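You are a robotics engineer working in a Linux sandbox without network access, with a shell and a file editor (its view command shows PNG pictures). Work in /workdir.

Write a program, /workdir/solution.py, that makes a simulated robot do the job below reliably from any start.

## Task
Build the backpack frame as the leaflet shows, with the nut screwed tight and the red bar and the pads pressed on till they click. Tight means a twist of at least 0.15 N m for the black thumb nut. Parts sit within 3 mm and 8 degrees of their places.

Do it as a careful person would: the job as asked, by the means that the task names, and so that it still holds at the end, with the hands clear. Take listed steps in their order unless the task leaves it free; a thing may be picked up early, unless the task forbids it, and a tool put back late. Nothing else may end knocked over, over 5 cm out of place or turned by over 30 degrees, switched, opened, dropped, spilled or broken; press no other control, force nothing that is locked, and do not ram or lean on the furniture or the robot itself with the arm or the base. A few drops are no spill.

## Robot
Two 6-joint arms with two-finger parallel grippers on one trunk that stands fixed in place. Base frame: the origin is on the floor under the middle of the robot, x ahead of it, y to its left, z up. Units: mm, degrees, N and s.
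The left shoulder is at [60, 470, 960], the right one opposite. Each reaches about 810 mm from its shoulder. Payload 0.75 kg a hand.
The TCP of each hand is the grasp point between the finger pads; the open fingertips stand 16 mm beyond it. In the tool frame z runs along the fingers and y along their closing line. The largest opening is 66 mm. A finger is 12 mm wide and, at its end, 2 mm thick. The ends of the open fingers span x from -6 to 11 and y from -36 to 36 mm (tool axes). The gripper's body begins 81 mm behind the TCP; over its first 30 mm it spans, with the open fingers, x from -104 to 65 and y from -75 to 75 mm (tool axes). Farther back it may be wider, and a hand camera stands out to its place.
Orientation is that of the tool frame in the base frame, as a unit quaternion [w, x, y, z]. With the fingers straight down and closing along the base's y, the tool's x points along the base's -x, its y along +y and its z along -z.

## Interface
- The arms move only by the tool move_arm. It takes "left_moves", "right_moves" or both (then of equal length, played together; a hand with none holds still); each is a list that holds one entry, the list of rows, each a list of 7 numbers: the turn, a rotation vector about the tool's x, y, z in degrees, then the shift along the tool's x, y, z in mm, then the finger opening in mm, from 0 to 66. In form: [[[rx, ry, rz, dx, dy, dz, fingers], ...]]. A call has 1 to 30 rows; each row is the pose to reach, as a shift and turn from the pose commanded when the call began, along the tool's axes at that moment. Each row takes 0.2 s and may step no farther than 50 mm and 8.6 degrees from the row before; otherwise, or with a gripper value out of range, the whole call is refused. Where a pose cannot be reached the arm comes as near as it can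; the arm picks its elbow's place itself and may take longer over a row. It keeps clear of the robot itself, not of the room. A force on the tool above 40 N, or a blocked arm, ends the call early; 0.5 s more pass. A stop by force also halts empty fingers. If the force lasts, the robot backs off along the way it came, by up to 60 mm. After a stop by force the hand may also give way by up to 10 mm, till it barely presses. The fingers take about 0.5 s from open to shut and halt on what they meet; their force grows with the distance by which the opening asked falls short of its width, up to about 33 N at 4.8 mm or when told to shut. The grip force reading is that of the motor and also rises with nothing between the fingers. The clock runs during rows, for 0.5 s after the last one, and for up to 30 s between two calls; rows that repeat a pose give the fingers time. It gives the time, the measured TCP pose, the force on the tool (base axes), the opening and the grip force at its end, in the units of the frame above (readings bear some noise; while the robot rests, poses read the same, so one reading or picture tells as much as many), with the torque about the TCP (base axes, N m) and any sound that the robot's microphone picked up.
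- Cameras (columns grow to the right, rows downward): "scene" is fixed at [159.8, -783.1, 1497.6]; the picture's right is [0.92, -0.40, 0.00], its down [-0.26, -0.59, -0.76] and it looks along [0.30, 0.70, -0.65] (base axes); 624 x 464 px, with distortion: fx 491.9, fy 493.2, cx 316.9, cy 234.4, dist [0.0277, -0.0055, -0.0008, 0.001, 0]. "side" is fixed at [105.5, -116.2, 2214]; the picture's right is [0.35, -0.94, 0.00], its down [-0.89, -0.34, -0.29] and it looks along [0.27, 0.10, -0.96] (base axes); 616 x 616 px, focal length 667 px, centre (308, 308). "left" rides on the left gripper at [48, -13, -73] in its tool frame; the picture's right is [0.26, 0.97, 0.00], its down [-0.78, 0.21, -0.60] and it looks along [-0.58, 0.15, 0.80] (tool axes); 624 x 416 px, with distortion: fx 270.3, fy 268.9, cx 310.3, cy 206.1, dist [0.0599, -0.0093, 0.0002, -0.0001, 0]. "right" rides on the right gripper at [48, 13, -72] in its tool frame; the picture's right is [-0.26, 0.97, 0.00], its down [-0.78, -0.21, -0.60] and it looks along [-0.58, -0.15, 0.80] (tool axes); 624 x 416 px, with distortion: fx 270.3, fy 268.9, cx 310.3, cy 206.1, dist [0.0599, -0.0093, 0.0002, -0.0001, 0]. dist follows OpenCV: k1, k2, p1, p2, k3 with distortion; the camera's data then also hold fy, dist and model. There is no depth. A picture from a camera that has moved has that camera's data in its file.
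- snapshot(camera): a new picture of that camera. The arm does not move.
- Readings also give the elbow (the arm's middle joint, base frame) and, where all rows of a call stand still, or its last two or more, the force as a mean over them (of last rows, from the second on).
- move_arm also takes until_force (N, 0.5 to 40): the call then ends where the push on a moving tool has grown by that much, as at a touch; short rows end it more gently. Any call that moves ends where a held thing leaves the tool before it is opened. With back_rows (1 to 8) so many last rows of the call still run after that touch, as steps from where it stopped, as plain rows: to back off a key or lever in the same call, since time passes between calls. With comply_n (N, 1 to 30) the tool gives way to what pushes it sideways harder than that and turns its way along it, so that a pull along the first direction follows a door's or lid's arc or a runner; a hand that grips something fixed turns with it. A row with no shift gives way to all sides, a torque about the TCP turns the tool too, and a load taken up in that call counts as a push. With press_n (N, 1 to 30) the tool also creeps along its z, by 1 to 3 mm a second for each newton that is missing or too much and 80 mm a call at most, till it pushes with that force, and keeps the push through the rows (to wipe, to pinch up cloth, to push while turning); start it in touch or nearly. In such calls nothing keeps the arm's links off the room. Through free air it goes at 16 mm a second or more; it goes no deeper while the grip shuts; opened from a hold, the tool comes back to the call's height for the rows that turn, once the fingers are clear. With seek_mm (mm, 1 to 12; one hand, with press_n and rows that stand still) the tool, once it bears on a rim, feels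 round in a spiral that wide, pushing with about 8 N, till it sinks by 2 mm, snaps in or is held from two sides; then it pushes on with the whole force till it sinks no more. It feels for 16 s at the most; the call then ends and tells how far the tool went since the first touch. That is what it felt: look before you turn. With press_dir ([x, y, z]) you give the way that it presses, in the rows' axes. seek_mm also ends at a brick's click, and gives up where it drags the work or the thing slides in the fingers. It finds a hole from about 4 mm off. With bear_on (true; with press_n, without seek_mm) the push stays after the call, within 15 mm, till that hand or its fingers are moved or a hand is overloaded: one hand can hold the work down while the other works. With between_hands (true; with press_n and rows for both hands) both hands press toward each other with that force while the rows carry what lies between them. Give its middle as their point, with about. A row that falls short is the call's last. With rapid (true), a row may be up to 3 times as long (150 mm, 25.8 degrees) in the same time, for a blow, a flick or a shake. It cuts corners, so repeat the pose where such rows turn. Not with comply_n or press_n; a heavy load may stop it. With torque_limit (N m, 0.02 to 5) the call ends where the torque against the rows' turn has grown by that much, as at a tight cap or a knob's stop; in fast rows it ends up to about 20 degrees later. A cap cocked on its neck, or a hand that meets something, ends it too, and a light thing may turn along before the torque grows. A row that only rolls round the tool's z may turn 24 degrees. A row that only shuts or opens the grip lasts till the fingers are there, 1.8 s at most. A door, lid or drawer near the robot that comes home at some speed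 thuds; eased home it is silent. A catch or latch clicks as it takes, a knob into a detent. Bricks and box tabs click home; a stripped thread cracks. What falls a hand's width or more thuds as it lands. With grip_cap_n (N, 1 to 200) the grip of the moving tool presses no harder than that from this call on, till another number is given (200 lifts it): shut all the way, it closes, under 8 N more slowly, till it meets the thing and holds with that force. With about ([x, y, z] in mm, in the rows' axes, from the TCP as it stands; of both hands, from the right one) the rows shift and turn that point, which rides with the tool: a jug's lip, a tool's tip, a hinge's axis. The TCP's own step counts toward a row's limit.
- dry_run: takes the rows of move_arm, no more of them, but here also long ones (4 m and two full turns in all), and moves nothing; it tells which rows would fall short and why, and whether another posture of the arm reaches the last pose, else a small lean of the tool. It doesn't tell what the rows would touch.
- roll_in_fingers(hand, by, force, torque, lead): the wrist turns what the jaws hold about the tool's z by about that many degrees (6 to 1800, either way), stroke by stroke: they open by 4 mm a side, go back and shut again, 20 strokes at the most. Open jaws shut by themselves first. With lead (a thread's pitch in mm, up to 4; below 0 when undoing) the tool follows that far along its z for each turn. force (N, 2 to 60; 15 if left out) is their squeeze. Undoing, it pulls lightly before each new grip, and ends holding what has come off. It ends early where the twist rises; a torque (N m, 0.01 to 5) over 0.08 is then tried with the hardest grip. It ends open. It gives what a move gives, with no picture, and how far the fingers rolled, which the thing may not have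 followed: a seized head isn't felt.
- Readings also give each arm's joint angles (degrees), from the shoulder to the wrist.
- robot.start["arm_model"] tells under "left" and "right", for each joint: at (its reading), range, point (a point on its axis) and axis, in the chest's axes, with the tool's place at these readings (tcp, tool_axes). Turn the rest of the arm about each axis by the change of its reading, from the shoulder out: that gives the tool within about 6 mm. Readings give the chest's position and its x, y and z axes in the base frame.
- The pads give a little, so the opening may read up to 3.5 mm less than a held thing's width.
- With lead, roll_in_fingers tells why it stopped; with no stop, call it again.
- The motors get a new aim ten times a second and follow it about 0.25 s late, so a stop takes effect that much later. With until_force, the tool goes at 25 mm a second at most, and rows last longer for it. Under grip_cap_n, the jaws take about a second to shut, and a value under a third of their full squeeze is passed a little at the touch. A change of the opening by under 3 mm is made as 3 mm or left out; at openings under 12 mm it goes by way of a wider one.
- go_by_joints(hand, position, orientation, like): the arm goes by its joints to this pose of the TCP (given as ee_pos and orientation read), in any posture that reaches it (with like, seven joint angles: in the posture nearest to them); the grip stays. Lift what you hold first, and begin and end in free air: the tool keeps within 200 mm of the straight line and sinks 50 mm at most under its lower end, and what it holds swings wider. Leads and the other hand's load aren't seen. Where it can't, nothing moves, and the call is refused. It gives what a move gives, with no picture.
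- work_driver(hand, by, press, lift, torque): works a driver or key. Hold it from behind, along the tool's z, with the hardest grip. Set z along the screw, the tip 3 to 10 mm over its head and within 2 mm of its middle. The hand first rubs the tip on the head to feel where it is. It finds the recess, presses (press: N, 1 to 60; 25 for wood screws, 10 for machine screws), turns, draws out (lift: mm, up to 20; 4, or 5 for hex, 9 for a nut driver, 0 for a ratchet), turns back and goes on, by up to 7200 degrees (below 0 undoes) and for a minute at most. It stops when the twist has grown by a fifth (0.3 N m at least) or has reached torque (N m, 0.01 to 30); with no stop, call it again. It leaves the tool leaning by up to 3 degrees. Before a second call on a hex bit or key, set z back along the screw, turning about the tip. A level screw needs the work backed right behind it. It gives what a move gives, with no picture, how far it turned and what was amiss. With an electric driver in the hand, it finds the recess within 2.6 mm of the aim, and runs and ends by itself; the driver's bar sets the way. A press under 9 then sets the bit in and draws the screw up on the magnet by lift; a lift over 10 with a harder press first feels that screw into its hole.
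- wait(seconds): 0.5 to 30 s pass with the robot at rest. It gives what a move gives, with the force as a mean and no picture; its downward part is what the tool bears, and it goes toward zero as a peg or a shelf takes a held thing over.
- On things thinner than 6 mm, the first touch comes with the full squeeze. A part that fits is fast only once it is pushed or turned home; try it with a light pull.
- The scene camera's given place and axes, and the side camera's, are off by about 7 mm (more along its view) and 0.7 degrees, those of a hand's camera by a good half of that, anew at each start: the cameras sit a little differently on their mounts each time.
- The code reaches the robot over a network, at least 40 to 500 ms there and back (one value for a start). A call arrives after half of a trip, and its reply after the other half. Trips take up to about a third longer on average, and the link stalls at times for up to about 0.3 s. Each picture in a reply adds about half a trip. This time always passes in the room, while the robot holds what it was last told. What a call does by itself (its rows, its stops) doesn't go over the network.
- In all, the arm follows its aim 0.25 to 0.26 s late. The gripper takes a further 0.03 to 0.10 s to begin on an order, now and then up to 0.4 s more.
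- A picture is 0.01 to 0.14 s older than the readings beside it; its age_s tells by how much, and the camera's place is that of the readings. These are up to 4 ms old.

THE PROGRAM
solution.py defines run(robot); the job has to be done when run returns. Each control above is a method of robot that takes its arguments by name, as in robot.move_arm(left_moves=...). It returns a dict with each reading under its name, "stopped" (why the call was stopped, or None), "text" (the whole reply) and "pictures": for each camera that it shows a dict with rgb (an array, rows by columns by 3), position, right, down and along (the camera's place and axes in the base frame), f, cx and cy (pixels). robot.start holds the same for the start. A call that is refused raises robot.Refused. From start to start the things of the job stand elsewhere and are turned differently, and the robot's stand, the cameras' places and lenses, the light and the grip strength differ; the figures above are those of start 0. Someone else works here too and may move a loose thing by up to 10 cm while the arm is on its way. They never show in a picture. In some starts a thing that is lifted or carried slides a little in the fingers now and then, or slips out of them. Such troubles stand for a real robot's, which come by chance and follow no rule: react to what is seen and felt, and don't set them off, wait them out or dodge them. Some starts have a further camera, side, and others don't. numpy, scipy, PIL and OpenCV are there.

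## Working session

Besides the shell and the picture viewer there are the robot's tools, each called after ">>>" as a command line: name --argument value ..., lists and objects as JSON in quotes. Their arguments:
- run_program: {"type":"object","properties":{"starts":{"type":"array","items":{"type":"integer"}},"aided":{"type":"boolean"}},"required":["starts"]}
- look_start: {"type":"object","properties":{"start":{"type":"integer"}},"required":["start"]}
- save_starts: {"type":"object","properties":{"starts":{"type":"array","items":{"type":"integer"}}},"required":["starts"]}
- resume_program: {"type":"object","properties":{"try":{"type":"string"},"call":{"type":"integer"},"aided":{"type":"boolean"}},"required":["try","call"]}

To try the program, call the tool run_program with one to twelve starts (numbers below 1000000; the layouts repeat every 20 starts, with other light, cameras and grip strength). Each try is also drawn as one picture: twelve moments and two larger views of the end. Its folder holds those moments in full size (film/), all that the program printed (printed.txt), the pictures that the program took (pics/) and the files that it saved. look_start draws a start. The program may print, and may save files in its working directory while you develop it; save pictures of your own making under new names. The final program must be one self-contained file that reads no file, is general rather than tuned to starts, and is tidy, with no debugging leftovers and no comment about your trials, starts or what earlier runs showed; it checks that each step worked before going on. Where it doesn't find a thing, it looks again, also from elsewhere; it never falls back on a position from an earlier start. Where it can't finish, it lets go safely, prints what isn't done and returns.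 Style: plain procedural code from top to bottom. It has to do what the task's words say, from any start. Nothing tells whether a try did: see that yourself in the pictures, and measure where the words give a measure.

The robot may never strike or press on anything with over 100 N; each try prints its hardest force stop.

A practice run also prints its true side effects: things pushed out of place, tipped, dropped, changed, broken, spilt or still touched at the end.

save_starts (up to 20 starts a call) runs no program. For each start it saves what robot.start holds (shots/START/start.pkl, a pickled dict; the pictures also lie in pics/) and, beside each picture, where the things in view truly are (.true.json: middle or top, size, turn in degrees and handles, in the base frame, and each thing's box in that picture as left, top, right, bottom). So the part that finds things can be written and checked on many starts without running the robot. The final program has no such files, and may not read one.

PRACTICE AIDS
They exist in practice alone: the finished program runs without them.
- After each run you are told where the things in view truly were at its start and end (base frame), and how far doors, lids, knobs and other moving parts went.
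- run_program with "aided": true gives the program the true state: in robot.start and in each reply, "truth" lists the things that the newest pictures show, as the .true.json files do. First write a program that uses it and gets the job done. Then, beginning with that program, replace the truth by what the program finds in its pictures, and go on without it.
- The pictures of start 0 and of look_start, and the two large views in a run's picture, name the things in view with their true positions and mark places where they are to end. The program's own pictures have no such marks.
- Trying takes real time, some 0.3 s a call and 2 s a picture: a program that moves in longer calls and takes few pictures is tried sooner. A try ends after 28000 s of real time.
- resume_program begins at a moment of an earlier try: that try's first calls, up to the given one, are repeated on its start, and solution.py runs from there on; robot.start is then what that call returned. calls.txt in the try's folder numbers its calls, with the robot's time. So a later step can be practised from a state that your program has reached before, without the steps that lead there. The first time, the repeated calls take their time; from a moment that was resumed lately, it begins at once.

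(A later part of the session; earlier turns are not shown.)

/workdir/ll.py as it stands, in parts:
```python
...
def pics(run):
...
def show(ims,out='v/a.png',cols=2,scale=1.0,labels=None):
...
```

```bash
cd /workdir && ls && ls src runs && cat src/10_geometry.py && cat src/20_arms.py && cat dev_start.py
```

```text
M.pkl
ba.py
cal_fing.py
cal_kin.py
cal_sheet.py
dev_start.py
explore_lib.py
kin.pkl
kin.py
ll.py
models0.py
montage.py
pics
plan1.py
runs
sheetT.pkl
sheetT2.pkl
shots
solution.py
src
start0
t.py
v
vis0.py
runs:
002_start9
003_start0
004_start10
005_start2
005_start3
005_start6
006_start3

src:
10_geometry.py
20_arms.py
"""Builds the backpack frame: two stays, the red bar, the hip plate, the nut and three pads.

The hand cameras find every part by fitting its outline.  The frame sheet doubles as the
target on which both arms are calibrated, and it is slid to wherever the arm at work reaches it.
Units are mm, degrees and N; poses are 4 x 4 matrices.
"""
import cv2
import numpy as np
from scipy.spatial import ConvexHull
from scipy.spatial.transform import Rotation

UP = np.array([0.0, 0.0, 1.0])
FINGERS_DOWN = np.diag([-1.0, 1.0, -1.0])
HANDS = ("left", "right")


class Trouble(Exception):
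    """A step that cannot be finished."""


# ---------------------------------------------------------------- poses

def turn(v):
    return cv2.Rodrigues(np.radians(np.asarray(v, float)))[0]


def turn_of(R):
    return Rotation.from_matrix(R).as_rotvec(degrees=True)


def pose(p=(0, 0, 0), R=None):
    T = np.eye(4)
    T[:3, 3] = p
    if R is not None:
        T[:3, :3] = R
    return T


def flat(x, y, z, yaw):
    return pose((x, y, z), turn((0, 0, yaw)))


def inv(T):
    return pose(-T[:3, :3].T @ T[:3, 3], T[:3, :3].T)


def apply(T, P):
    return np.asarray(P, float) @ T[:3, :3].T + T[:3, 3]


def twist(x):
    return pose(x[:3], turn(x[3:]))


def untwist(T):
    return np.r_[T[:3, 3], turn_of(T[:3, :3])]


def raised(T, height):
    return pose(height * UP) @ T


def wrap(angle, period=360):
    return (angle + period / 2) % period - period / 2


def heading(v):
    return np.degrees(np.arctan2(v[1], v[0]))


def yaw_of(T):
    return heading(T[:3, 0])


def tilt_of(T):
    return np.degrees(np.arccos(np.clip(T[2, 2], -1, 1)))


def levelled(T):
    return flat(*T[:3, 3], yaw_of(T))


def hand_pose(p, yaw, lean=0.0, toward=None):
    """Fingers down at p, the camera looking toward yaw, the fingers swung out by lean."""
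    a = np.radians(yaw if toward is None else toward)
    return pose(p, turn(lean * np.array([np.sin(a), -np.cos(a), 0])) @ turn((0, 0, yaw)) @ FINGERS_DOWN)


def lean_and_yaw(T):
    """A hand's orientation as a level rotation vector after a turn about the vertical."""
    axis = np.cross(-UP, T[:3, 2])
    size = np.linalg.norm(axis)
    lean = axis / max(size, 1e-9) * np.degrees(np.arctan2(size, -T[2, 2]))
    return lean, heading((turn(-lean) @ T[:3, :3] @ FINGERS_DOWN)[:, 0])


# ---------------------------------------------------------------- the arms' model

UPPER_ARM, FOREARM, HAND_LENGTH = 305.9, 300.0, 200.0
SHOULDER_END = 80.3      # the upper arm's farthest swing from the vertical
ARM = {}                 # per hand: what was commanded, what is read, the camera's mount, the load
WORLD = {}               # the calibration and where the things are

# The calibration vector holds, for each arm, the joints' offsets and sag, the shift and tilt of
# its foot and the error of its camera's mount; then the sheet's x, y, z and yaw.
ARM_SPREAD = np.r_[1.5, 1, 1, 2.5, 2, 2.5, 0, .05, .12, .5, .5, 0, 4, 3, 2, .3, .4, 0, .3, .3, .3, .25, .25, .2]
SHEET_AT = slice(48, 52)


def arm_slice(hand):
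    return slice(0, 24) if hand == "left" else slice(24, 48)


def links(hand, q):
    """Points and axes of the six joints, and the tool's pose, for the joint angles q."""
    shoulder = ARM[hand]["shoulder"]
    waist = turn((0, 0, q[0]))
    elbow = shoulder + UPPER_ARM * (waist @ turn((0, q[1], 0)))[:, 2]
    forearm = waist @ turn((0, q[1] + q[2], 0))
    wrist = elbow + FOREARM * forearm[:, 2]
    rolled = forearm @ turn((0, 0, q[3]))
    R = rolled @ turn((0, q[4], 0)) @ turn((0, 0, q[5]))
    points = np.array([shoulder, shoulder, elbow, wrist, wrist, wrist])
    axes = np.array([UP, waist[:, 1], waist[:, 1], forearm[:, 2], rolled[:, 1], R[:, 2]])
    return points, axes, pose(wrist + HAND_LENGTH * R[:, 2], R)


def forward(hand, q):
    return links(hand, q)[2]


def joints(hand, T):
    """Joint angles for a tool pose; out of reach, those of the stretched arm."""
    w = T[:3, 3] - HAND_LENGTH * T[:3, 2] - ARM[hand]["shoulder"]
    c = np.clip((w @ w - UPPER_ARM ** 2 - FOREARM ** 2) / (2 * UPPER_ARM * FOREARM), -1, 1)
    bend = np.degrees(np.arccos(c))
    swing = heading((w[2], np.hypot(w[0], w[1]))) - heading((UPPER_ARM + FOREARM * c, FOREARM * np.sqrt(1 - c * c)))
    M = (turn((0, 0, heading(w))) @ turn((0, swing + bend, 0))).T @ T[:3, :3]
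    return np.array([heading(w), swing, bend, heading(M[:, 2]), np.degrees(np.arccos(np.clip(M[2, 2], -1, 1))),
                     heading((-M[2, 0], M[2, 1]))])


def weight_torques(hand, q):
    points, axes, T = links(hand, q)
    masses = (((points[1] + points[2]) / 2, 0.8), ((points[2] + points[3]) / 2, 0.8), (apply(T, (-5, 0, -130)), 0.9))
    moments = np.array([[(c[1] * m, -c[0] * m, m) for c, m in masses[first:]] + [(0, 0, 0)] * first
                        for first in (0, 0, 1, 2, 2, 2)]).sum(1)
    about = moments[:, :2] - moments[:, 2:] * np.c_[points[:, 1], -points[:, 0]]
    return -0.00981 * (about * axes[:, :2]).sum(1)


def true_pose(hand, q, calibration=None):
    """Where the tool truly is when its joints read q."""
    c = (WORLD["x"] if calibration is None else calibration)[arm_slice(hand)]
    foot = pose(ARM[hand]["shoulder"])
    return foot @ twist(c[12:18]) @ inv(foot) @ forward(hand, q + c[:6] + c[6:12] * weight_torques(hand, q))


def joints_for(hand, T):
    """What the joints read when the tool truly is at T."""
    c = WORLD["x"][arm_slice(hand)]
    foot = pose(ARM[hand]["shoulder"])
    q = joints(hand, foot @ inv(twist(c[12:18])) @ inv(foot) @ T) - c[:6]
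    q -= c[6:12] * weight_torques(hand, q)
    q[5] = wrap(q[5])
    return q


def mount(hand, calibration=None):
    c = (WORLD["x"] if calibration is None else calibration)[arm_slice(hand)]
    return twist(c[18:]) @ ARM[hand]["mount"]


def tool(hand):
    return true_pose(hand, ARM[hand]["read"])


def sheet_pose(calibration=None):
    return flat(*(WORLD["x"] if calibration is None else calibration)[SHEET_AT])


def slack(hand, T):
    """Degrees that the tightest joint has to spare at T; below zero the pose is not to be used."""
    q = joints_for(hand, T)
    return min(SHOULDER_END - 2 - q[1], (q[2] - 14) / 2, (150 - q[2]) / 2, (q[4] - 15) / 2, (120 - q[4]) / 2,
               (168 - abs(q[5])) / 2, (80 - abs(q[3])) / 2)


# ---------------------------------------------------------------- moving

def quaternion_pose(p, q):
    return pose(p, Rotation.from_quat([q[1], q[2], q[3], q[0]]).as_matrix())


def note(reply):
    """Keeps a reply's readings."""
    for hand in HANDS:
        arm = ARM[hand]
        arm["read"] = joints(hand, quaternion_pose(reply[hand + "_ee_pos"], reply[hand + "_orientation"]))
        arm["width"] = reply[hand + "_gripper_width"]
        arm["force"] = np.array(reply[hand + "_force"])
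    return reply


def trail(hand, q, way):
    """How far joints that came from the direction way (+1 or -1) rest from their command."""
    load = weight_torques(hand, q)
    sag = np.array([0, 0.14, 0.17, 1.0, 0, 0]) * load
    friction = np.array([0.15, 0.03 + 0.1 * abs(load[1]), 0.5, 0.18, 0.27, 0.22])
    trim = ARM[hand]["trim"]
    return sag + trim[0] - way * np.maximum(friction + trim[1], 0.02)


def send(robot, hand, commands, opening=None, rest=0, **options):
    """Runs the arm through joint commands; returns the last reply."""
    arm = ARM[hand]
    if opening is not None:
        arm["opening"] = float(opening)
    commands = list(commands) + [commands[-1]] * rest
    for first in range(0, len(commands), 30):
        part = commands[first:first + 30]
        start = inv(forward(hand, arm["command"]))
        steps = [untwist(start @ forward(hand, q)) for q in part]
        rows = [[*map(float, s[3:]), *map(float, s[:3]), arm["opening"]] for s in steps]
        reply = note(robot.move_arm(**{hand + "_moves": [rows]}, **options))
        arm["command"] = part[-1]
        if reply["stopped"] or "out of reach" in reply["text"]:
            arm["lost"] = True
            break
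    return reply


def anchor(robot, hand):
    """Gives the arm an absolute command where it stands, so that its command is known again."""
    arm = ARM[hand]
    q = within_limits(arm["read"] - trail(hand, arm["read"], np.zeros(6)))
    T = forward(hand, q)
    x, y, z, w = Rotation.from_matrix(T[:3, :3]).as_quat()
    note(robot.go_by_joints(hand=hand, position=T[:3, 3].tolist(), orientation=[w, x, y, z]))
    arm.update(command=q, way=np.zeros(6), lost=False)


def within_limits(q):
    return np.clip(q, (-170, -80, 7, -170, 3, -173), (170, SHOULDER_END, 165, 170, 124, 173))


def path(hand, goal, step):
    """Joint angles on the way to the true pose goal: the wrist goes straight, the yaw the way the joint allows."""
    start, q0, q1 = tool(hand), ARM[hand]["read"], joints_for(hand, goal)
    (lean0, yaw0), (lean1, yaw1) = lean_and_yaw(start), lean_and_yaw(goal)
    expected = (q1[0] - q0[0]) - (q1[5] - q0[5])
    spin = expected + wrap(yaw1 - yaw0 - expected)
    wrist0, wrist1 = (T[:3, 3] - HAND_LENGTH * T[:3, 2] for T in (start, goal))
    span = max(np.linalg.norm(goal[:3, 3] - start[:3, 3]), np.linalg.norm(wrist1 - wrist0))
    count = int(max(span / step, (abs(spin) + np.linalg.norm(lean1 - lean0)) / min(6, step / 2))) + 1
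    out = []
    for t in np.arange(1, count + 1) / count:
        R = turn(lean0 + t * (lean1 - lean0)) @ turn((0, 0, yaw0 + t * spin)) @ FINGERS_DOWN
        p = wrist0 + t * (wrist1 - wrist0) + HAND_LENGTH * R[:, 2]
        p[2] = start[2, 3] + t * (goal[2, 3] - start[2, 3])
        out.append(joints_for(hand, pose(p, R)))
    return out


def move(robot, hand, goal, step=25.0, opening=None, learn=True):
    """One stroke to the true pose goal, with each joint's sag and friction allowed for."""
    arm = ARM[hand]
    if arm["lost"]:
        anchor(robot, hand)
    route = path(hand, goal, step)
    begin, way = arm["read"], arm["way"].copy()
    behind = begin - arm["command"]
    extreme, commands = begin.copy(), []
    for q in route:
        going = np.abs(q - extreme) > 0.04
        turned = going & (np.sign(q - extreme) != way)
        way = np.where(going, np.sign(q - extreme), way)
        extreme = np.where(going, q, extreme)
        keep = 0 if not learn else np.clip(1 - np.abs(q - begin) / 6, 0, 1) * (way == arm["way"])
        behind = np.where(turned, trail(hand, begin, way), behind)
        commands.append(within_limits(q - trail(hand, q, way) - keep * (behind - trail(hand, begin, way))))
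    reply = send(robot, hand, commands, opening, rest=1)
    if learn and not arm["lost"]:
        moved = (way * (arm["read"] - begin) > 0.15)
        miss = np.clip(arm["read"] - arm["command"] - trail(hand, arm["read"], way), -0.5, 0.5) * moved
        arm["trim"] += 0.15 * np.array([miss, -way * miss])
    arm["way"] = way
    return reply


def miss_of(hand, goal, point=(0, 0, 0)):
    """How far a point of the tool is from where it should be, sideways and in height, and the turn in degrees."""
    now = tool(hand)
    d = apply(now, point) - apply(goal, point)
    return np.hypot(d[0], d[1]), d[2], np.linalg.norm(turn_of(now[:3, :3] @ goal[:3, :3].T))


def settle(robot, hand, goal, side=0.6, height=1.0, angle=0.6, step=25.0, point=(0, 0, 0), strokes=6):
    """Moves to goal and corrects by the readings till the tool is within the tolerances."""
    for _ in range(strokes):
        move(robot, hand, goal, step)
        off = miss_of(hand, goal, point)
        if off[0] < side and abs(off[1]) < height and off[2] < angle:
            return True
    return False


def set_fingers(robot, hand, opening, **options):
    arm = ARM[hand]
    if arm["lost"]:
        anchor(robot, hand)
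    send(robot, hand, [arm["command"]], opening, rest=1, **options)
    return arm["width"]


import pickle
def dev_init(robot):
    WORLD['x']=np.zeros(52)
    for hand in HANDS:
        ARM[hand]=dict(shoulder=np.array(robot.start['chest position']).round()+robot.start['arm_model'][hand]['point'][1],trim=np.zeros((2,6)),opening=66.,lost=True,way=np.zeros(6))
    note(robot.start)
```

```bash
cd /workdir && cat vis0.py && cat models0.py && cat ll.py
```

```text
import numpy as np, cv2
from scipy.spatial import ConvexHull
from scipy.spatial.transform import Rotation

def turn(v): return Rotation.from_rotvec(v, degrees=True).as_matrix()
def pose(p=(0,0,0), R=None):
    T=np.eye(4); T[:3,3]=p
    if R is not None: T[:3,:3]=R
    return T
def inv(T): return pose(-T[:3,:3].T@T[:3,3], T[:3,:3].T)
def apply(T,P): return np.asarray(P,float)@T[:3,:3].T+T[:3,3]
def twist(x): return pose(x[:3],turn(x[3:]))
def untwist(T): return np.r_[T[:3,3],Rotation.from_matrix(T[:3,:3]).as_rotvec(degrees=True)]
def ring(a,b,r,z,at=(0,0),n=6):
    t=np.radians(np.linspace(0,90,n+1)) if r>0 else np.zeros(1)
    out=[]
    for k,(sx,sy) in enumerate(((1,1),(-1,1),(-1,-1),(1,-1))):
        w=t+k*np.pi/2
        out.append(np.c_[at[0]+sx*(a/2-r)+r*np.cos(w),at[1]+sy*(b/2-r)+r*np.sin(w),np.full(len(w),z)])
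    return np.vstack(out)
def disc(d,z,at=(0,0),n=24):
    w=np.arange(n)*2*np.pi/n
    return np.c_[at[0]+d/2*np.cos(w),at[1]+d/2*np.sin(w),np.full(n,z)]
def solid(look,*rings):
    V=np.vstack(rings); H=ConvexHull(V); E=[];N=[]
    for i,(tri,nb) in enumerate(zip(H.simplices,H.neighbors)):
        for k in range(3):
            j=nb[k]
            if j>i and H.equations[i,:3]@H.equations[j,:3]<0.99999:
                E.append(np.delete(tri,k)); N.append([H.equations[i,:3],H.equations[j,:3]])
    return dict(look=look,V=V,idx=np.array(E),edges=V[np.array(E)],normals=np.array(N),planes=np.unique(H.equations.round(5),axis=0))
def mark(look,V,up=(0,0,1)):
    V=np.asarray(V,float); idx=np.c_[np.arange(len(V)),np.roll(np.arange(len(V)),-1)]
    E=V[idx]; d=E[:,1]-E[:,0]; keep=np.linalg.norm(d,axis=1)>1e-6
    out=np.cross(d[keep],up); out/=np.linalg.norm(out,axis=1,keepdims=True)
    out*=np.sign(((E[keep,0]-V.mean(0))*out).sum(1))[:,None]
    return dict(look=look,V=V,idx=idx[keep],edges=E[keep],out=out,up=np.array(up,float))
def project(cam,P):
    x=P[...,0]/P[...,2]; y=P[...,1]/P[...,2]; k1,k2,p1,p2,k3=cam['dist']
    r=np.minimum(x*x+y*y,3.0); g=1+r*(k1+r*(k2+r*k3))
    return np.stack([cam['f']*(x*g+2*p1*x*y+p2*(r+2*x*x))+cam['cx'],cam['fy']*(y*g+p1*(r+2*y*y)+2*p2*x*y)+cam['cy']],-1)
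def hits(s,eye,P):
    """entry distance (1 = at P) of the rays eye->P into solid s; inf where they miss"""
    n,d=s['planes'][:,:3],s['planes'][:,3]
    a=eye@n.T+d; b=(P-eye)@n.T
    with np.errstate(divide='ignore',invalid='ignore'):
        t=-a/b
    t0=np.where(b<0,t,0).max(1); t1=np.where(b>0,t,np.inf).min(1)
    return np.where(t0<t1,t0,np.inf)
def make_view(p):
    v=dict(p); v.setdefault('fy',v['f']); v['dist']=np.array(v.get('dist',np.zeros(5)),float)
    v['told']=pose(p['position'],Rotation.from_matrix(np.array([p['right'],p['down'],p['along']]).T).as_matrix())
    im=p['rgb'].astype(np.float32); R,G,B=im[...,0],im[...,1],im[...,2]; Y=(R+G+B)/3
    v['maps']=dict(dark=-Y,light=R,red=R-G,white=G,teal=B-R,hole=R-B,copper=R-B,pad=-G,steel=Y)
    v['scale']=float(np.percentile(Y,90))
    return v
def outline(view,body,T,gap=5.0,blocks=()):
    """sample points on the visible outline of body at T (camera<-body)"""
    eye=inv(T)[:3,3]; S=[]
    for k,s in enumerate(body):
        if s['look'] is None: continue
        E=s['edges']
        if 'planes' in s:
            side=((eye-E[:,0])[:,None]*s['normals']).sum(2)
            m=side[:,0]*side[:,1]<0; out=s['normals'][m].sum(1)
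        else:
            m=np.full(len(E),(eye-E[0,0])@s['up']>0); out=s['out'][m]
        if not m.any(): continue
        e=np.flatnonzero(m); E=E[m]
        C=apply(T,E); z=np.maximum(C[...,2],25); 
        L=np.linalg.norm(C[:,0,:2]/z[:,:1]-C[:,1,:2]/z[:,1:],axis=1)*view['f']
        L=np.minimum(L,900)
        n=np.maximum(np.round(L/gap),1).astype(int)
        i=np.repeat(np.arange(len(E)),n); t=(np.concatenate([np.arange(j) for j in n])+.5)/n[i]
        t=t*z[i,0]/(t*z[i,0]+(1-t)*z[i,1])
        S.append(np.c_[E[i,0]+t[:,None]*(E[i,1]-E[i,0]),E[i,1]-E[i,0],out[i],np.minimum(L/n/gap,1)[i],np.full(len(i),k),e[i],t])
    if not S: return None
    S=np.vstack(S); C=apply(T,S[:,:3]); S=S[C[:,2]>20]; C=C[C[:,2]>20]
    uv=project(view,C); h,w=view['rgb'].shape[:2]
    m=(uv[:,0]>4)&(uv[:,0]<w-5)&(uv[:,1]>4)&(uv[:,1]<h-5)
    if 'mask' in view:
        m[m]&=view['mask'][uv[m,1].astype(int),uv[m,0].astype(int)]==0
    S,C,uv=S[m],C[m],uv[m]
    P=S[:,:3]; d=S[:,3:6]/np.linalg.norm(S[:,3:6],axis=1,keepdims=True)
    side=np.cross(d,P-eye); side/=np.linalg.norm(side,axis=1,keepdims=True)+1e-9
    side*=np.sign((side*S[:,6:9]).sum(1))[:,None]
    beyond=P+side*(C[:,2:]*2.5/view['f'])
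    m=np.ones(len(S),bool); own=S[:,10].astype(int); looks=np.array([str(s['look']) for s in body])[own]
    for k,s in enumerate(body):
        if 'planes' in s:
            t=hits(s,eye,beyond)
            m&=(own==k)|~((t<0.98)|(np.isfinite(t)&(looks==s['look'])))
    for other,To in blocks:
        X=inv(To)@T
        for s in other:
            if 'planes' in s:
                for Q in (beyond,2*P-beyond):
                    t=hits(s,apply(X,eye),apply(X,Q))
                    m&=~((t<1)|(np.isfinite(t)&(looks==s['look'])))
    tan=project(view,apply(T,P+0.1*d))-uv; nrm=np.c_[tan[:,1],-tan[:,0]]; nrm/=np.linalg.norm(nrm,axis=1,keepdims=True)+1e-12
    nrm*=np.sign((nrm*(project(view,apply(T,beyond))-uv)).sum(1))[:,None]
    return dict(P=P[m],uv=uv[m],n=nrm[m],w=S[m,9],look=looks[m],own=own[m],edge=S[m,11].astype(int),t=S[m,12])
def sample(img,uv):
    uv=uv.astype(np.float32); sh=uv.shape[:-1]; uv=uv.reshape(sh[0],-1,2)
    return cv2.remap(img,uv,None,cv2.INTER_LINEAR,borderMode=cv2.BORDER_REPLICATE).reshape(sh+img.shape[2:])
def slopes(view,o,reach):
    s=np.arange(-reach-2,reach+2.01,0.5); tan=np.c_[-o['n'][:,1],o['n'][:,0]]
    uv=o['uv'][:,None,None]+s[None,:,None,None]*o['n'][:,None,None]+np.array([-1,0,1])[None,None,:,None]*tan[:,None,None]
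    prof=np.zeros(uv.shape[:2],np.float32)
    for look in set(o['look']):
        m=o['look']==look; prof[m]=sample(view['maps'][look],uv[m]).mean(2)
    g=(prof[:,:-4]+prof[:,1:-3]-prof[:,3:-1]-prof[:,4:])/2/view['scale']
    return s[2:-2],g
def find_edges(view,o,reach):
    s,g=slopes(view,o,reach)
    peak=np.zeros_like(g); peak[:,1:-1]=np.where((g[:,1:-1]>=g[:,:-2])&(g[:,1:-1]>g[:,2:]),g[:,1:-1],0)
    k=np.clip(np.argmax(np.sqrt(np.maximum(peak,0))*np.exp(-0.5*(s/reach)**2),1),1,len(s)-2); i=np.arange(len(k))
    a,b,c=g[i,k-1],g[i,k],g[i,k+1]
    off=s[k]+0.25*np.clip((a-c)/np.minimum(a-2*b+c,-1e-9),-1,1)
    return off,np.clip((peak[i,k]-0.02)/0.08,0,1)
def jacobian(view,o,T,F):
    """pixels along the normal per unit of twist about the frame F (camera<-frame)"""
    C=apply(T,o['P']); J=[]; base=project(view,C)
    for k in range(6):
        x=np.zeros(6); x[k]=0.01
        J.append(((project(view,apply(F@twist(x)@inv(F),C))-base)*o['n']).sum(1)/0.01)
    return np.array(J).T
def fit(view,body,T0,F,sigma,reaches=(8,5,3,2,2),blocks=(),x=None):
    x=np.zeros(6) if x is None else x.copy(); W=np.diag(1/np.square(sigma)); res=None
    for reach in reaches:
        T=F@twist(x)@inv(F)@T0; o=outline(view,body,T,blocks=blocks)
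        if o is None or len(o['P'])<8: return None
        off,q=find_edges(view,o,reach); J=jacobian(view,o,T,F@twist(x)); dx=np.zeros(6)
        Rr=twist(x)[:3,:3].T; J=np.c_[J[:,:3]@Rr,J[:,3:]@Rr]
        for c in (reach,reach/2,reach/3,reach/3):
            r=off-J@dx; w=q*o['w']/(1+(r/c)**2)**2/max(reach/2,1)**2
            H=J.T@(w[:,None]*J)+W
            dx=np.linalg.solve(H,J.T@(w*off)-W@x)
        x+=dx; r=off-J@dx
        good=(np.abs(r)<1.0)*q*o['w']
        res=dict(T=F@twist(x)@inv(F)@T0,x=x,share=good.sum()/o['w'].sum(),n=good.sum(),H=H,o=o,off=off,r=r,q=q,rms=np.sqrt((good*r*r).sum()/(good.sum()+1e-9)))
    return res
def coarse(view,body,T0,F,sigma,blocks=(),tries=1500,keep=4):
    """best starting twists, by trying many against blurred edges"""
    o=outline(view,body,T0,gap=7,blocks=blocks)
    if o is None or len(o['P'])<8: return []
    J=jacobian(view,o,T0,F); rng=np.random.default_rng(0)
    reach=int(np.clip(2.5*np.sqrt(((J*sigma)**2).sum(1)).max(),6,70))
    s,g=slopes(view,o,reach); g=np.clip(g,0,0.25).astype(np.float32)
    X=rng.normal(size=(tries,6))*sigma; i=np.arange(len(g))
    for blur,spread in ((5,.35),(3,.15),(2,.07),(1,0)):
        gb=cv2.GaussianBlur(cv2.dilate(g,np.ones((1,2*blur+1))),(0,1),blur*1.5,sigmaY=0)
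        k=np.clip(np.round((X@J.T-s[0])*2).astype(int),0,len(s)-1)
        sc=(gb[i,k]*o['w']).sum(1)/o['w'].sum()-0.001*((X/sigma)**2).sum(1)
        best=X[np.argsort(-sc)[:25]]
        X=np.repeat(best,tries//25,0); X=X+rng.normal(size=X.shape)*sigma*spread*(rng.random((len(X),1)))
    return best[:keep]
def draw(view,res,im=None,k=1):
    if im is None: im=cv2.resize((255*(view['rgb']/255.)**0.7).astype(np.uint8),None,fx=k,fy=k,interpolation=cv2.INTER_CUBIC)
    if res is None: return im
    o=res['o']; uv=project(view,apply(res['T'],o['P']))
    for p,r,q in zip(uv,res['r'],res['q']):
        c=(0,255,0) if abs(r)<1 and q>.3 else (255,0,0)
        cv2.circle(im,(int((p[0]+.5)*k*8-4),int((p[1]+.5)*k*8-4)),int(5+2*k),c,-1,cv2.LINE_AA,3)
    return im
from vis0 import *
MOUNT={'left':pose([48.3,-13,-73],turn([-31.17,-24.0,72.42])),'right':pose([48.3,13,-73],turn([-25.68,-33.33,100.79]))}
def box(look,a,b,z0,z1,at=(0,0),r=0): return solid(look,ring(a,b,r,z0,at),ring(a,b,r,z1,at))
def without(s,drop):
    keep=~drop(s['edges'])
    return {**s,**{a:s[a][keep] for a in('edges','idx','normals')}}
def sheet_model():
    B=[mark('light',ring(300,180,22,0))]
    open_end=lambda E:(np.abs(E[:,:,2]).max(1)<.01)&(np.abs(E[:,0,0]-E[:,1,0])<.01)
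    for s in(-1,1):
        B+=[without(box('dark',28.9,19.3,0,15,(-126.6,s*62.05)),open_end),without(box('dark',21.8,19.3,0,15,(11,s*62.05)),open_end),box('dark',29.9,7.6,0,6.9,(62,s*27)),
            solid('dark',disc(6.9,0,(122,s*28),12),disc(6.9,9.6,(122,s*28),12),disc(4.8,11,(122,s*28),12))]
    return B+[box('dark',7.6,29.9,0,6.9,(-18,0)),solid('dark',disc(32,0,(-82.1,0)),disc(32,13.1,(-82.1,0))),solid(None,disc(17,13,(-82,0),8),disc(9,28,(-82,0),8))]
def wedge(w,s,z):
    k=(15.7-z)/35.7
    tip=np.array([[-1.67,0,15.7],[8.28,0,15.7],[8.28,1.78,15.7],[-1.67,1.78,15.7]])
    far=np.array([[-14.21,3.42,-20],[15.52,3.42,-20],[15.52,17.19,-20],[-14.21,17.19,-20]])
    V=np.vstack([tip,tip+k*(far-tip)]); V[:,1]=s*(V[:,1]+w/2); return V
def finger_tips(w): return [without(solid('dark',wedge(w,s,-20)),lambda E:E[:,:,2].max(1)<0) for s in(-1,1)]
BUL=dict(cx=13.5,cz=-52.5,r=15.,ya=14.,yb=26.)
def bulge(w,s,p=BUL):
    a=np.radians(np.arange(-30,121,15)); x=np.r_[p['cx']+p['r']*np.cos(a),p['cx']+p['r']-6,-15,-15]; z=np.r_[p['cz']+p['r']*np.sin(a),-75,-75,p['cz']]
    return np.vstack([np.c_[x,np.full(len(x),s*(w/2+y)),z] for y in(p['ya'],p['yb'])])
def finger_mask(view,M,w,margin=4):
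    m=np.zeros(view['rgb'].shape[:2],np.uint8)
    for s in(-1,1):
        for V in(wedge(w,s,-72),bulge(w,s)):
            E=solid(None,V)['edges']; t=np.linspace(0,1,12)[:,None,None]
            C=apply(inv(M),(E[:,0]*(1-t)+E[:,1]*t).reshape(-1,3)); C=C[C[:,2]>3]
            cv2.fillConvexPoly(m,cv2.convexHull(project(view,C).round().astype(np.int32)),1)
    return cv2.dilate(m,cv2.getStructuringElement(cv2.MORPH_ELLIPSE,(2*margin+1,)*2))
def find_mount(v,h,w):
    T0=inv(MOUNT[h]); F=np.eye(4); sg=np.array([2.5,2.5,4,.3,.3,.3]); B=finger_tips(w)
    r=max([fit(v,B,T0,F,sg,x=x) for x in coarse(v,B,T0,F,sg)],key=lambda r:r['n'])
    return inv(r['T'])
import pickle,sys,cv2,numpy as np
def load(run): return pickle.load(open(f'runs/{run}/log.pkl','rb'))
def pics(run):
    out={}; last=None
    for tag,r,c in load(run):
        if 'snap' in tag:
            cam=tag.split('_')[1]
            k=tag[5:]
            while k in out: k+='+'
            out[k]=dict(r['pictures'][cam],read=last,cam=cam,truth=r.get('truth'))
        else: last=r
    return out
def show(ims,out='v/a.png',cols=2,scale=1.0,labels=None):
    ims=[cv2.resize(i,None,fx=scale,fy=scale,interpolation=cv2.INTER_AREA if scale<1 else cv2.INTER_CUBIC) for i in ims]
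    h=max(i.shape[0] for i in ims); w=max(i.shape[1] for i in ims); rows=(len(ims)+cols-1)//cols
    M=np.zeros((rows*h,cols*w,3),np.uint8)
    for k,i in enumerate(ims):
        i=np.ascontiguousarray(i)
        if labels: cv2.putText(i,str(labels[k]),(3,14),0,0.5,(255,255,0),1)
        M[k//cols*h:k//cols*h+i.shape[0],k%cols*w:k%cols*w+i.shape[1]]=i
    cv2.imwrite(out,M[...,::-1])
```

```bash
cd /workdir && cat solution.py | sed -n '/^import pickle/,$p' && cat explore_lib.py && cat ba.py && python -c "
import ll
P=ll.pics('004_start10'); print(list(P))
P=ll.pics('003_start0'); print(list(P))
"; cat shots/0/pics/*left*.true.json | head -80
```

```text
import pickle
def dev_init(robot):
    WORLD['x']=np.zeros(52)
    for hand in HANDS:
        ARM[hand]=dict(shoulder=np.array(robot.start['chest position']).round()+robot.start['arm_model'][hand]['point'][1],trim=np.zeros((2,6)),opening=66.,lost=True,way=np.zeros(6))
    note(robot.start)
def run(robot):
    np.set_printoptions(suppress=True,linewidth=170,precision=2,floatmode='fixed')
    dev_init(robot); rng=np.random.default_rng(1); log=[]
    h='left'; t0=tool(h); anchor(robot,h); print('anchor',untwist(inv(t0)@tool(h)))
    for i in range(8):
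        while True:
            G=hand_pose([rng.uniform(350,480),rng.uniform(0,250),rng.uniform(830,860)],rng.uniform(-120,60),rng.uniform(0,25))
            if 0<slack(h,G)<15: break
        for name,g,n in(('far',G,4),('down',raised(G,-20),2),('d4',raised(G,-24),1),('d4',raised(G,-28),1),('side',pose([*rng.normal(size=2)*1.5,0])@raised(G,-28),3),('d4',raised(G,-33),1)):
            o=[]
            for k in range(n):
                b=ARM[h]['read'].copy(); move(robot,h,g,25 if name=='far' else 8); o.append(np.array(miss_of(h,g))); log.append((name,k,b,joints_for(h,g),ARM[h]['command'].copy(),ARM[h]['read'].copy(),ARM[h]['way'].copy()))
            print(name,*o)
        print('  trim',*ARM[h]['trim'])
    pickle.dump(log,open('log.pkl','wb'))
    # stiffness and what a stop leaves behind
    G=hand_pose([520,110,790],-40,0); move(robot,h,raised(G,60),opening=0); G=hand_pose([350,60,790],-40,0);move(robot,h,raised(G,60)); settle(robot,h,G)
    for d in range(10,120,10):
        r=send(robot,h,[joints_for(h,raised(G,-d))],rest=2); print(d,tool(h)[:3,3],ARM[h]['force'],ARM[h]['command']-ARM[h]['read'],r['stopped'])
        if ARM[h]['lost']: print(r['text']); break
    r=note(robot.move_arm(left_moves=[[[0,0,0,0,0,0,0]]*3])); print(tool(h)[:3,3],ARM[h]['force'])
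    anchor(robot,h); print(tool(h)[:3,3],ARM[h]['force'])
    move(robot,h,raised(G,60)); print(miss_of(h,raised(G,60)))
import numpy as np
from scipy.spatial.transform import Rotation as Rot
def quatR(q): return Rot.from_quat([q[1],q[2],q[3],q[0]]).as_matrix()
def rv(v): return Rot.from_rotvec(v,degrees=True).as_matrix()
SH={'left':np.array([60,470,960.]),'right':np.array([60,-470,960.])}
L1=np.hypot(300,60); A1=np.degrees(np.arctan2(60,300)); L2=300.; L3=200.
def ik(h,p,R):
    w=np.array(p)-L3*R[:,2]-SH[h]
    az=np.degrees(np.arctan2(w[1],w[0])); r=np.hypot(w[0],w[1]); d=np.hypot(r,w[2])
    c=(d*d-L1*L1-L2*L2)/(2*L1*L2)
    if c>1: return None
    bend=np.degrees(np.arccos(c))
    a=np.degrees(np.arctan2(r,w[2]))-np.degrees(np.arctan2(L2*np.sin(np.radians(bend)),L1+L2*c))
    F=rv([0,0,az])@rv([0,a+bend,0])   # z along forearm
    M=F.T@R
    e=Rot.from_matrix(M).as_euler('ZYZ',degrees=True)
    return np.array([az,a-A1,bend+A1,e[0],e[1],e[2]])
def fk(h,q):
    F=rv([0,0,q[0]]); a=q[1]+A1
    E=SH[h]+F@rv([0,a,0])@[0,0,L1]
    F2=F@rv([0,q[1]+q[2],0]); W=E+F2@[0,0,L2]
    R=F2@rv([0,0,q[3]])@rv([0,q[4],0])@rv([0,0,q[5]])
    return W+L3*R[:,2],R
import pickle, cv2
LOG=[]
def down(yaw=0,lean=0,az=None):
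    az=yaw if az is None else az
    a=np.radians(az)
    return rv(lean*np.array([np.sin(a),-np.cos(a),0]))@rv([0,0,yaw])@np.diag([-1.,1,-1])
def ok(h,p,R,m=0):
    q=ik(h,p,R)
    return q is not None and q[1]<68-m and q[2]>20 and abs(q[5])<170 and q[4]<122
CMD={}
def init(robot):
    for h in ('left','right'):
        CMD[h]=[np.array(robot.start[h+'_ee_pos']),quatR(robot.start[h+'_orientation']),66.]
def log(r,tag):
    LOG.append((tag,{k:v for k,v in r.items()},{h:[np.copy(x) for x in CMD[h]] for h in CMD}))
def rows_to(h,p,R,g,n,wrist=True):
    p0,R0,g0=CMD[h]
    r=Rot.from_matrix(R0.T@R).as_rotvec(degrees=True)
    L=L3 if wrist else 0
    w0=p0-L*R0[:,2]; w1=np.array(p,float)-L*R[:,2]
    out=[]
    for k in range(1,n+1):
        Rk=R0@rv(r*k/n); pk=w0+(w1-w0)*k/n+L*Rk[:,2]
        out.append([*(r*k/n),*(R0.T@(pk-p0)),g])
    return out
def need(h,p,R,step=35):
    p0,R0,g0=CMD[h]
    return max(1,int(np.ceil(max(np.linalg.norm(np.array(p)-p0)/step,np.degrees(Rot.from_matrix(R0.T@R).magnitude())/6.5))))
def go(robot,tag='',hold=0,step=30,kw={},wrist=True,quiet=False,**t):
    n=min(30-hold,max(need(h,v[0],v[1],step) for h,v in t.items()))
    a={}
    for h,v in t.items():
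        if not ok(h,v[0],v[1]): print('UNREACHABLE',h,v[0],ik(h,v[0],v[1])); return
    for h,v in t.items():
        g=v[2] if len(v)>2 else CMD[h][2]
        rows=rows_to(h,v[0],v[1],g,n,wrist); rows+= [rows[-1]]*hold
        a[h+'_moves']=[[[float(x) for x in r] for r in rows]]
        CMD[h]=[np.array(v[0],float),v[1],g]
    r=robot.move_arm(**a,**kw); log(r,tag)
    for h in t:
        e=np.array(r[h+'_ee_pos'])-CMD[h][0]; er=Rot.from_matrix(quatR(r[h+'_orientation'])@CMD[h][1].T).as_rotvec(degrees=True)
        if not quiet: print(tag,h,'t',r['t'],'err',e.round(1),er.round(1),'F',r[h+'_force'],'w',r[h+'_gripper_width'],r['stopped'],extra(r))
    return r
def extra(r): return [l for l in r['text'].split('\n') if not l.startswith(('left_','right_','chest','t:','left joints','right joints'))]
def snap(robot,c,tag=''):
    r=robot.snapshot(camera=c); log(r,'snap_'+c+'_'+tag); return r
def save(): pickle.dump(LOG,open('log.pkl','wb'))
from vis0 import *
def pts(B0,B,o):
    P=np.zeros((len(o['t']),3))
    for k in set(o['own']):
        m=o['own']==k; E=B[k]['V'][B0[k]['idx'][o['edge'][m]]]
        P[m]=E[:,0]+o['t'][m,None]*(E[:,1]-E[:,0])
    return P
def bundle(make,par,free,items,reaches=(6,4,3,3,2,2,2),psig=3.0):
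    """items: list of dict(view,T,[F,sigma,T0,blocks,arg,group])"""
    par=dict(par); p0=np.array([par[k] for k in free]); G={}
    for i,it in enumerate(items):
        it.setdefault('x',np.zeros(6)); it.setdefault('T0',it['T']); it.setdefault('F',it['T']); it.setdefault('sigma',np.array([20,20,20,10,10,10.]))
        it['g']=G.setdefault(it.get('group',i),len(G))
    X=np.zeros((len(G),6)); S=np.zeros((len(G),6))
    for it in items: X[it['g']]=it['x']; S[it['g']]=it['sigma']
    for reach in reaches:
        cache={}; D=[]
        for it in items:
            a=it.get('arg',())
            if a not in cache: cache[a]=make(par,*a),[make({**par,k:par[k]+0.02},*a) for k in free]
            B0,Bs=cache[a]; x=X[it['g']]
            v=it['view']; T=it['F']@twist(x)@inv(it['F'])@it['T0']; o=outline(v,B0,T,blocks=it.get('blocks',())); off,q=find_edges(v,o,reach)
            J=jacobian(v,o,T,it['F']@twist(x)); Rr=twist(x)[:3,:3].T; J=np.c_[J[:,:3]@Rr,J[:,3:]@Rr]
            base=project(v,apply(T,o['P']))
            Js=np.array([((project(v,apply(T,pts(B0,B,o)))-base)*o['n']).sum(1)/0.02 for B in Bs]).T
            D.append([J,Js,off,q*o['w'],off.copy(),o,q])
        n=len(free); N=n+6*len(G)
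        for c in (reach,reach/2,reach/3,reach/3):
            H=np.diag(np.r_[np.ones(n)/psig**2,1/S.ravel()**2]); b=-H@np.r_[np.array([par[k] for k in free])-p0,X.ravel()]
            for it,(J,Js,off,q,r,o,_) in zip(items,D):
                w=q/(1+(r/c)**2)**2; A=np.c_[Js,J]; ix=np.r_[np.arange(n),n+6*it['g']+np.arange(6)]
                H[np.ix_(ix,ix)]+=A.T@(w[:,None]*A); b[ix]+=A.T@(w*off)
            dx=np.linalg.solve(H,b)
            for it,d in zip(items,D): d[4]=d[2]-d[1]@dx[:n]-d[0]@dx[n+6*it['g']:n+6*it['g']+6]
        for k,d in zip(free,dx): par[k]+=d
        X+=dx[n:].reshape(-1,6)
        for i,it in enumerate(items):
            it['x']=X[it['g']].copy(); it['T']=it['F']@twist(it['x'])@inv(it['F'])@it['T0']; it['res']=dict(T=it['T'],o=D[i][5],r=D[i][4],q=D[i][6])
    r=np.concatenate([d[4] for d in D]); print('inl',np.mean(abs(r)<1).round(3),'rms',np.sqrt(np.mean(r[abs(r)<1]**2)).round(3))
    sd=np.sqrt(np.diag(np.linalg.inv(H)))[:n]*.5
    print(', '.join(f'{k}={par[k]:.2f}({s:.2f})' for k,s in zip(free,sd)))
    return par
['right_0', 'right_1', 'right_2', 'right_3', 'right_4', 'right_5', 'right_6', 'right_7', 'right_8', 'right_9', 'right_10', 'right_11', 'right_12', 'right_13', 'right_14', 'right_15', 'right_16', 'right_17', 'right_18', 'left_0', 'left_1', 'left_2', 'left_3', 'left_4', 'left_5', 'left_6', 'left_7', 'left_8', 'left_9', 'left_10', 'left_11', 'left_12', 'left_13', 'left_14', 'left_15', 'left_16', 'left_17', 'left_18', 'left_19', 'left_', 'left_+', 'left_++', 'left_+++']
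['right_', 'left_', 'right_+', 'left_+', 'right_++', 'left_++', 'right_+++', 'right_++++', 'right_+++++', 'right_++++++', 'right_+++++++', 'right_++++++++', 'right_+++++++++', 'right_++++++++++', 'left_+++', 'right_+++++++++++', 'right_++++++++++++', 'left_++++']
{"time_s": 0.0, "things": [{"name": "frame stay", "centre": [585.0, -385.0, 761.0], "size": [10.0, 10.0, 250.0], "yaw": 66.0, "tilt": 90, "foot_top_z": [755.0, 767.0]}, {"name": "frame stay", "centre": [560.0, -440.0, 761.0], "size": [10.0, 10.0, 250.0], "yaw": 66.0, "tilt": 90, "foot_top_z": [755.0, 767.0]}, {"name": "teal hip plate", "centre": [591.0, 372.0, 758.0], "size": [48.0, 170.0, 5.0], "yaw": -94.0, "tilt": 0, "foot_top_z": [756.0, 761.0], "box": [277, 179, 325, 255]}, {"name": "red top bar", "centre": [591.0, 287.0, 756.0], "size": [34.0, 156.0, 16.0], "yaw": -94.0, "tilt": 0, "foot_top_z": [748.0, 764.0], "box": [235, 169, 271, 246]}, {"name": "black thumb nut", "centre": [480.0, 293.0, 754.0], "size": [26.0, 24.0, 12.0], "yaw": 68.0, "tilt": 0, "foot_top_z": [748.0, 760.0], "box": [256, 145, 274, 163]}, {"name": "shoulder pad", "centre": [460.0, 384.0, 757.0], "size": [66.0, 32.0, 18.0], "yaw": -94.0, "tilt": 0, "foot_top_z": [748.0, 766.0], "box": [303, 140, 348, 171]}, {"name": "shoulder pad", "centre": [374.0, 395.0, 756.0], "size": [66.0, 32.0, 18.0], "yaw": 106.0, "tilt": 19, "foot_top_z": [739.0, 774.0], "box": [325, 86, 376, 114]}, {"name": "lumbar pad", "centre": [387.0, 297.0, 759.0], "size": [46.0, 74.0, 22.0], "yaw": -14.0, "tilt": 0, "foot_top_z": [748.0, 770.0], "box": [246, 62, 308, 121]}, {"name": "pad board", "centre": [528.0, 331.0, 748.0], "size": [180.0, 310.0, 16.0], "yaw": -94.0, "tilt": 0, "foot_top_z": [740.0, 756.0], "box": [218, 66, 371, 257]}, {"name": "backpack frame sheet",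 "centre": [520.0, 30.0, 755.0], "size": [300.0, 180.0, 31.0], "yaw": -90.0, "tilt": 0, "foot_top_z": [740.0, 771.0], "box": [-22, 42, 192, 165]}]}
```

View /workdir/start0/pics/000_scene.png

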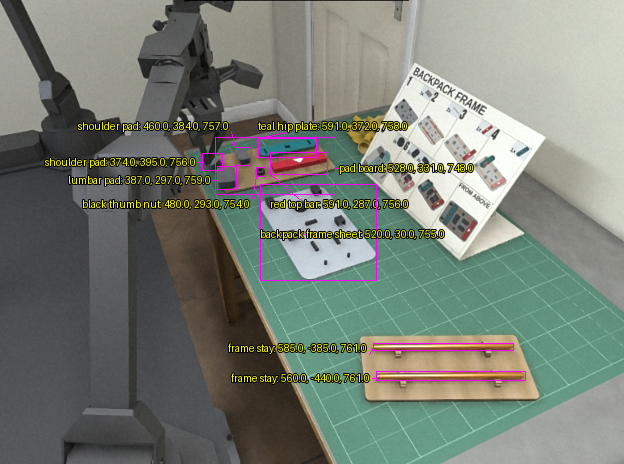

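```bash
cd /workdir && python -c "
import ll,numpy as np
P=ll.pics('004_start10')
ks=[k for k in P if k.startswith('left')]
ll.show([(255*(P[k]['rgb']/255.)**.7).astype(np.uint8) for k in ks],cols=4,scale=0.75,labels=ks)
ks=[k for k in P if k.startswith('right')]
ll.show([(255*(P[k]['rgb']/255.)**.7).astype(np.uint8) for k in ks],out='v/b.png',cols=4,scale=0.75,labels=ks)
"
```

```text
(no output)
```

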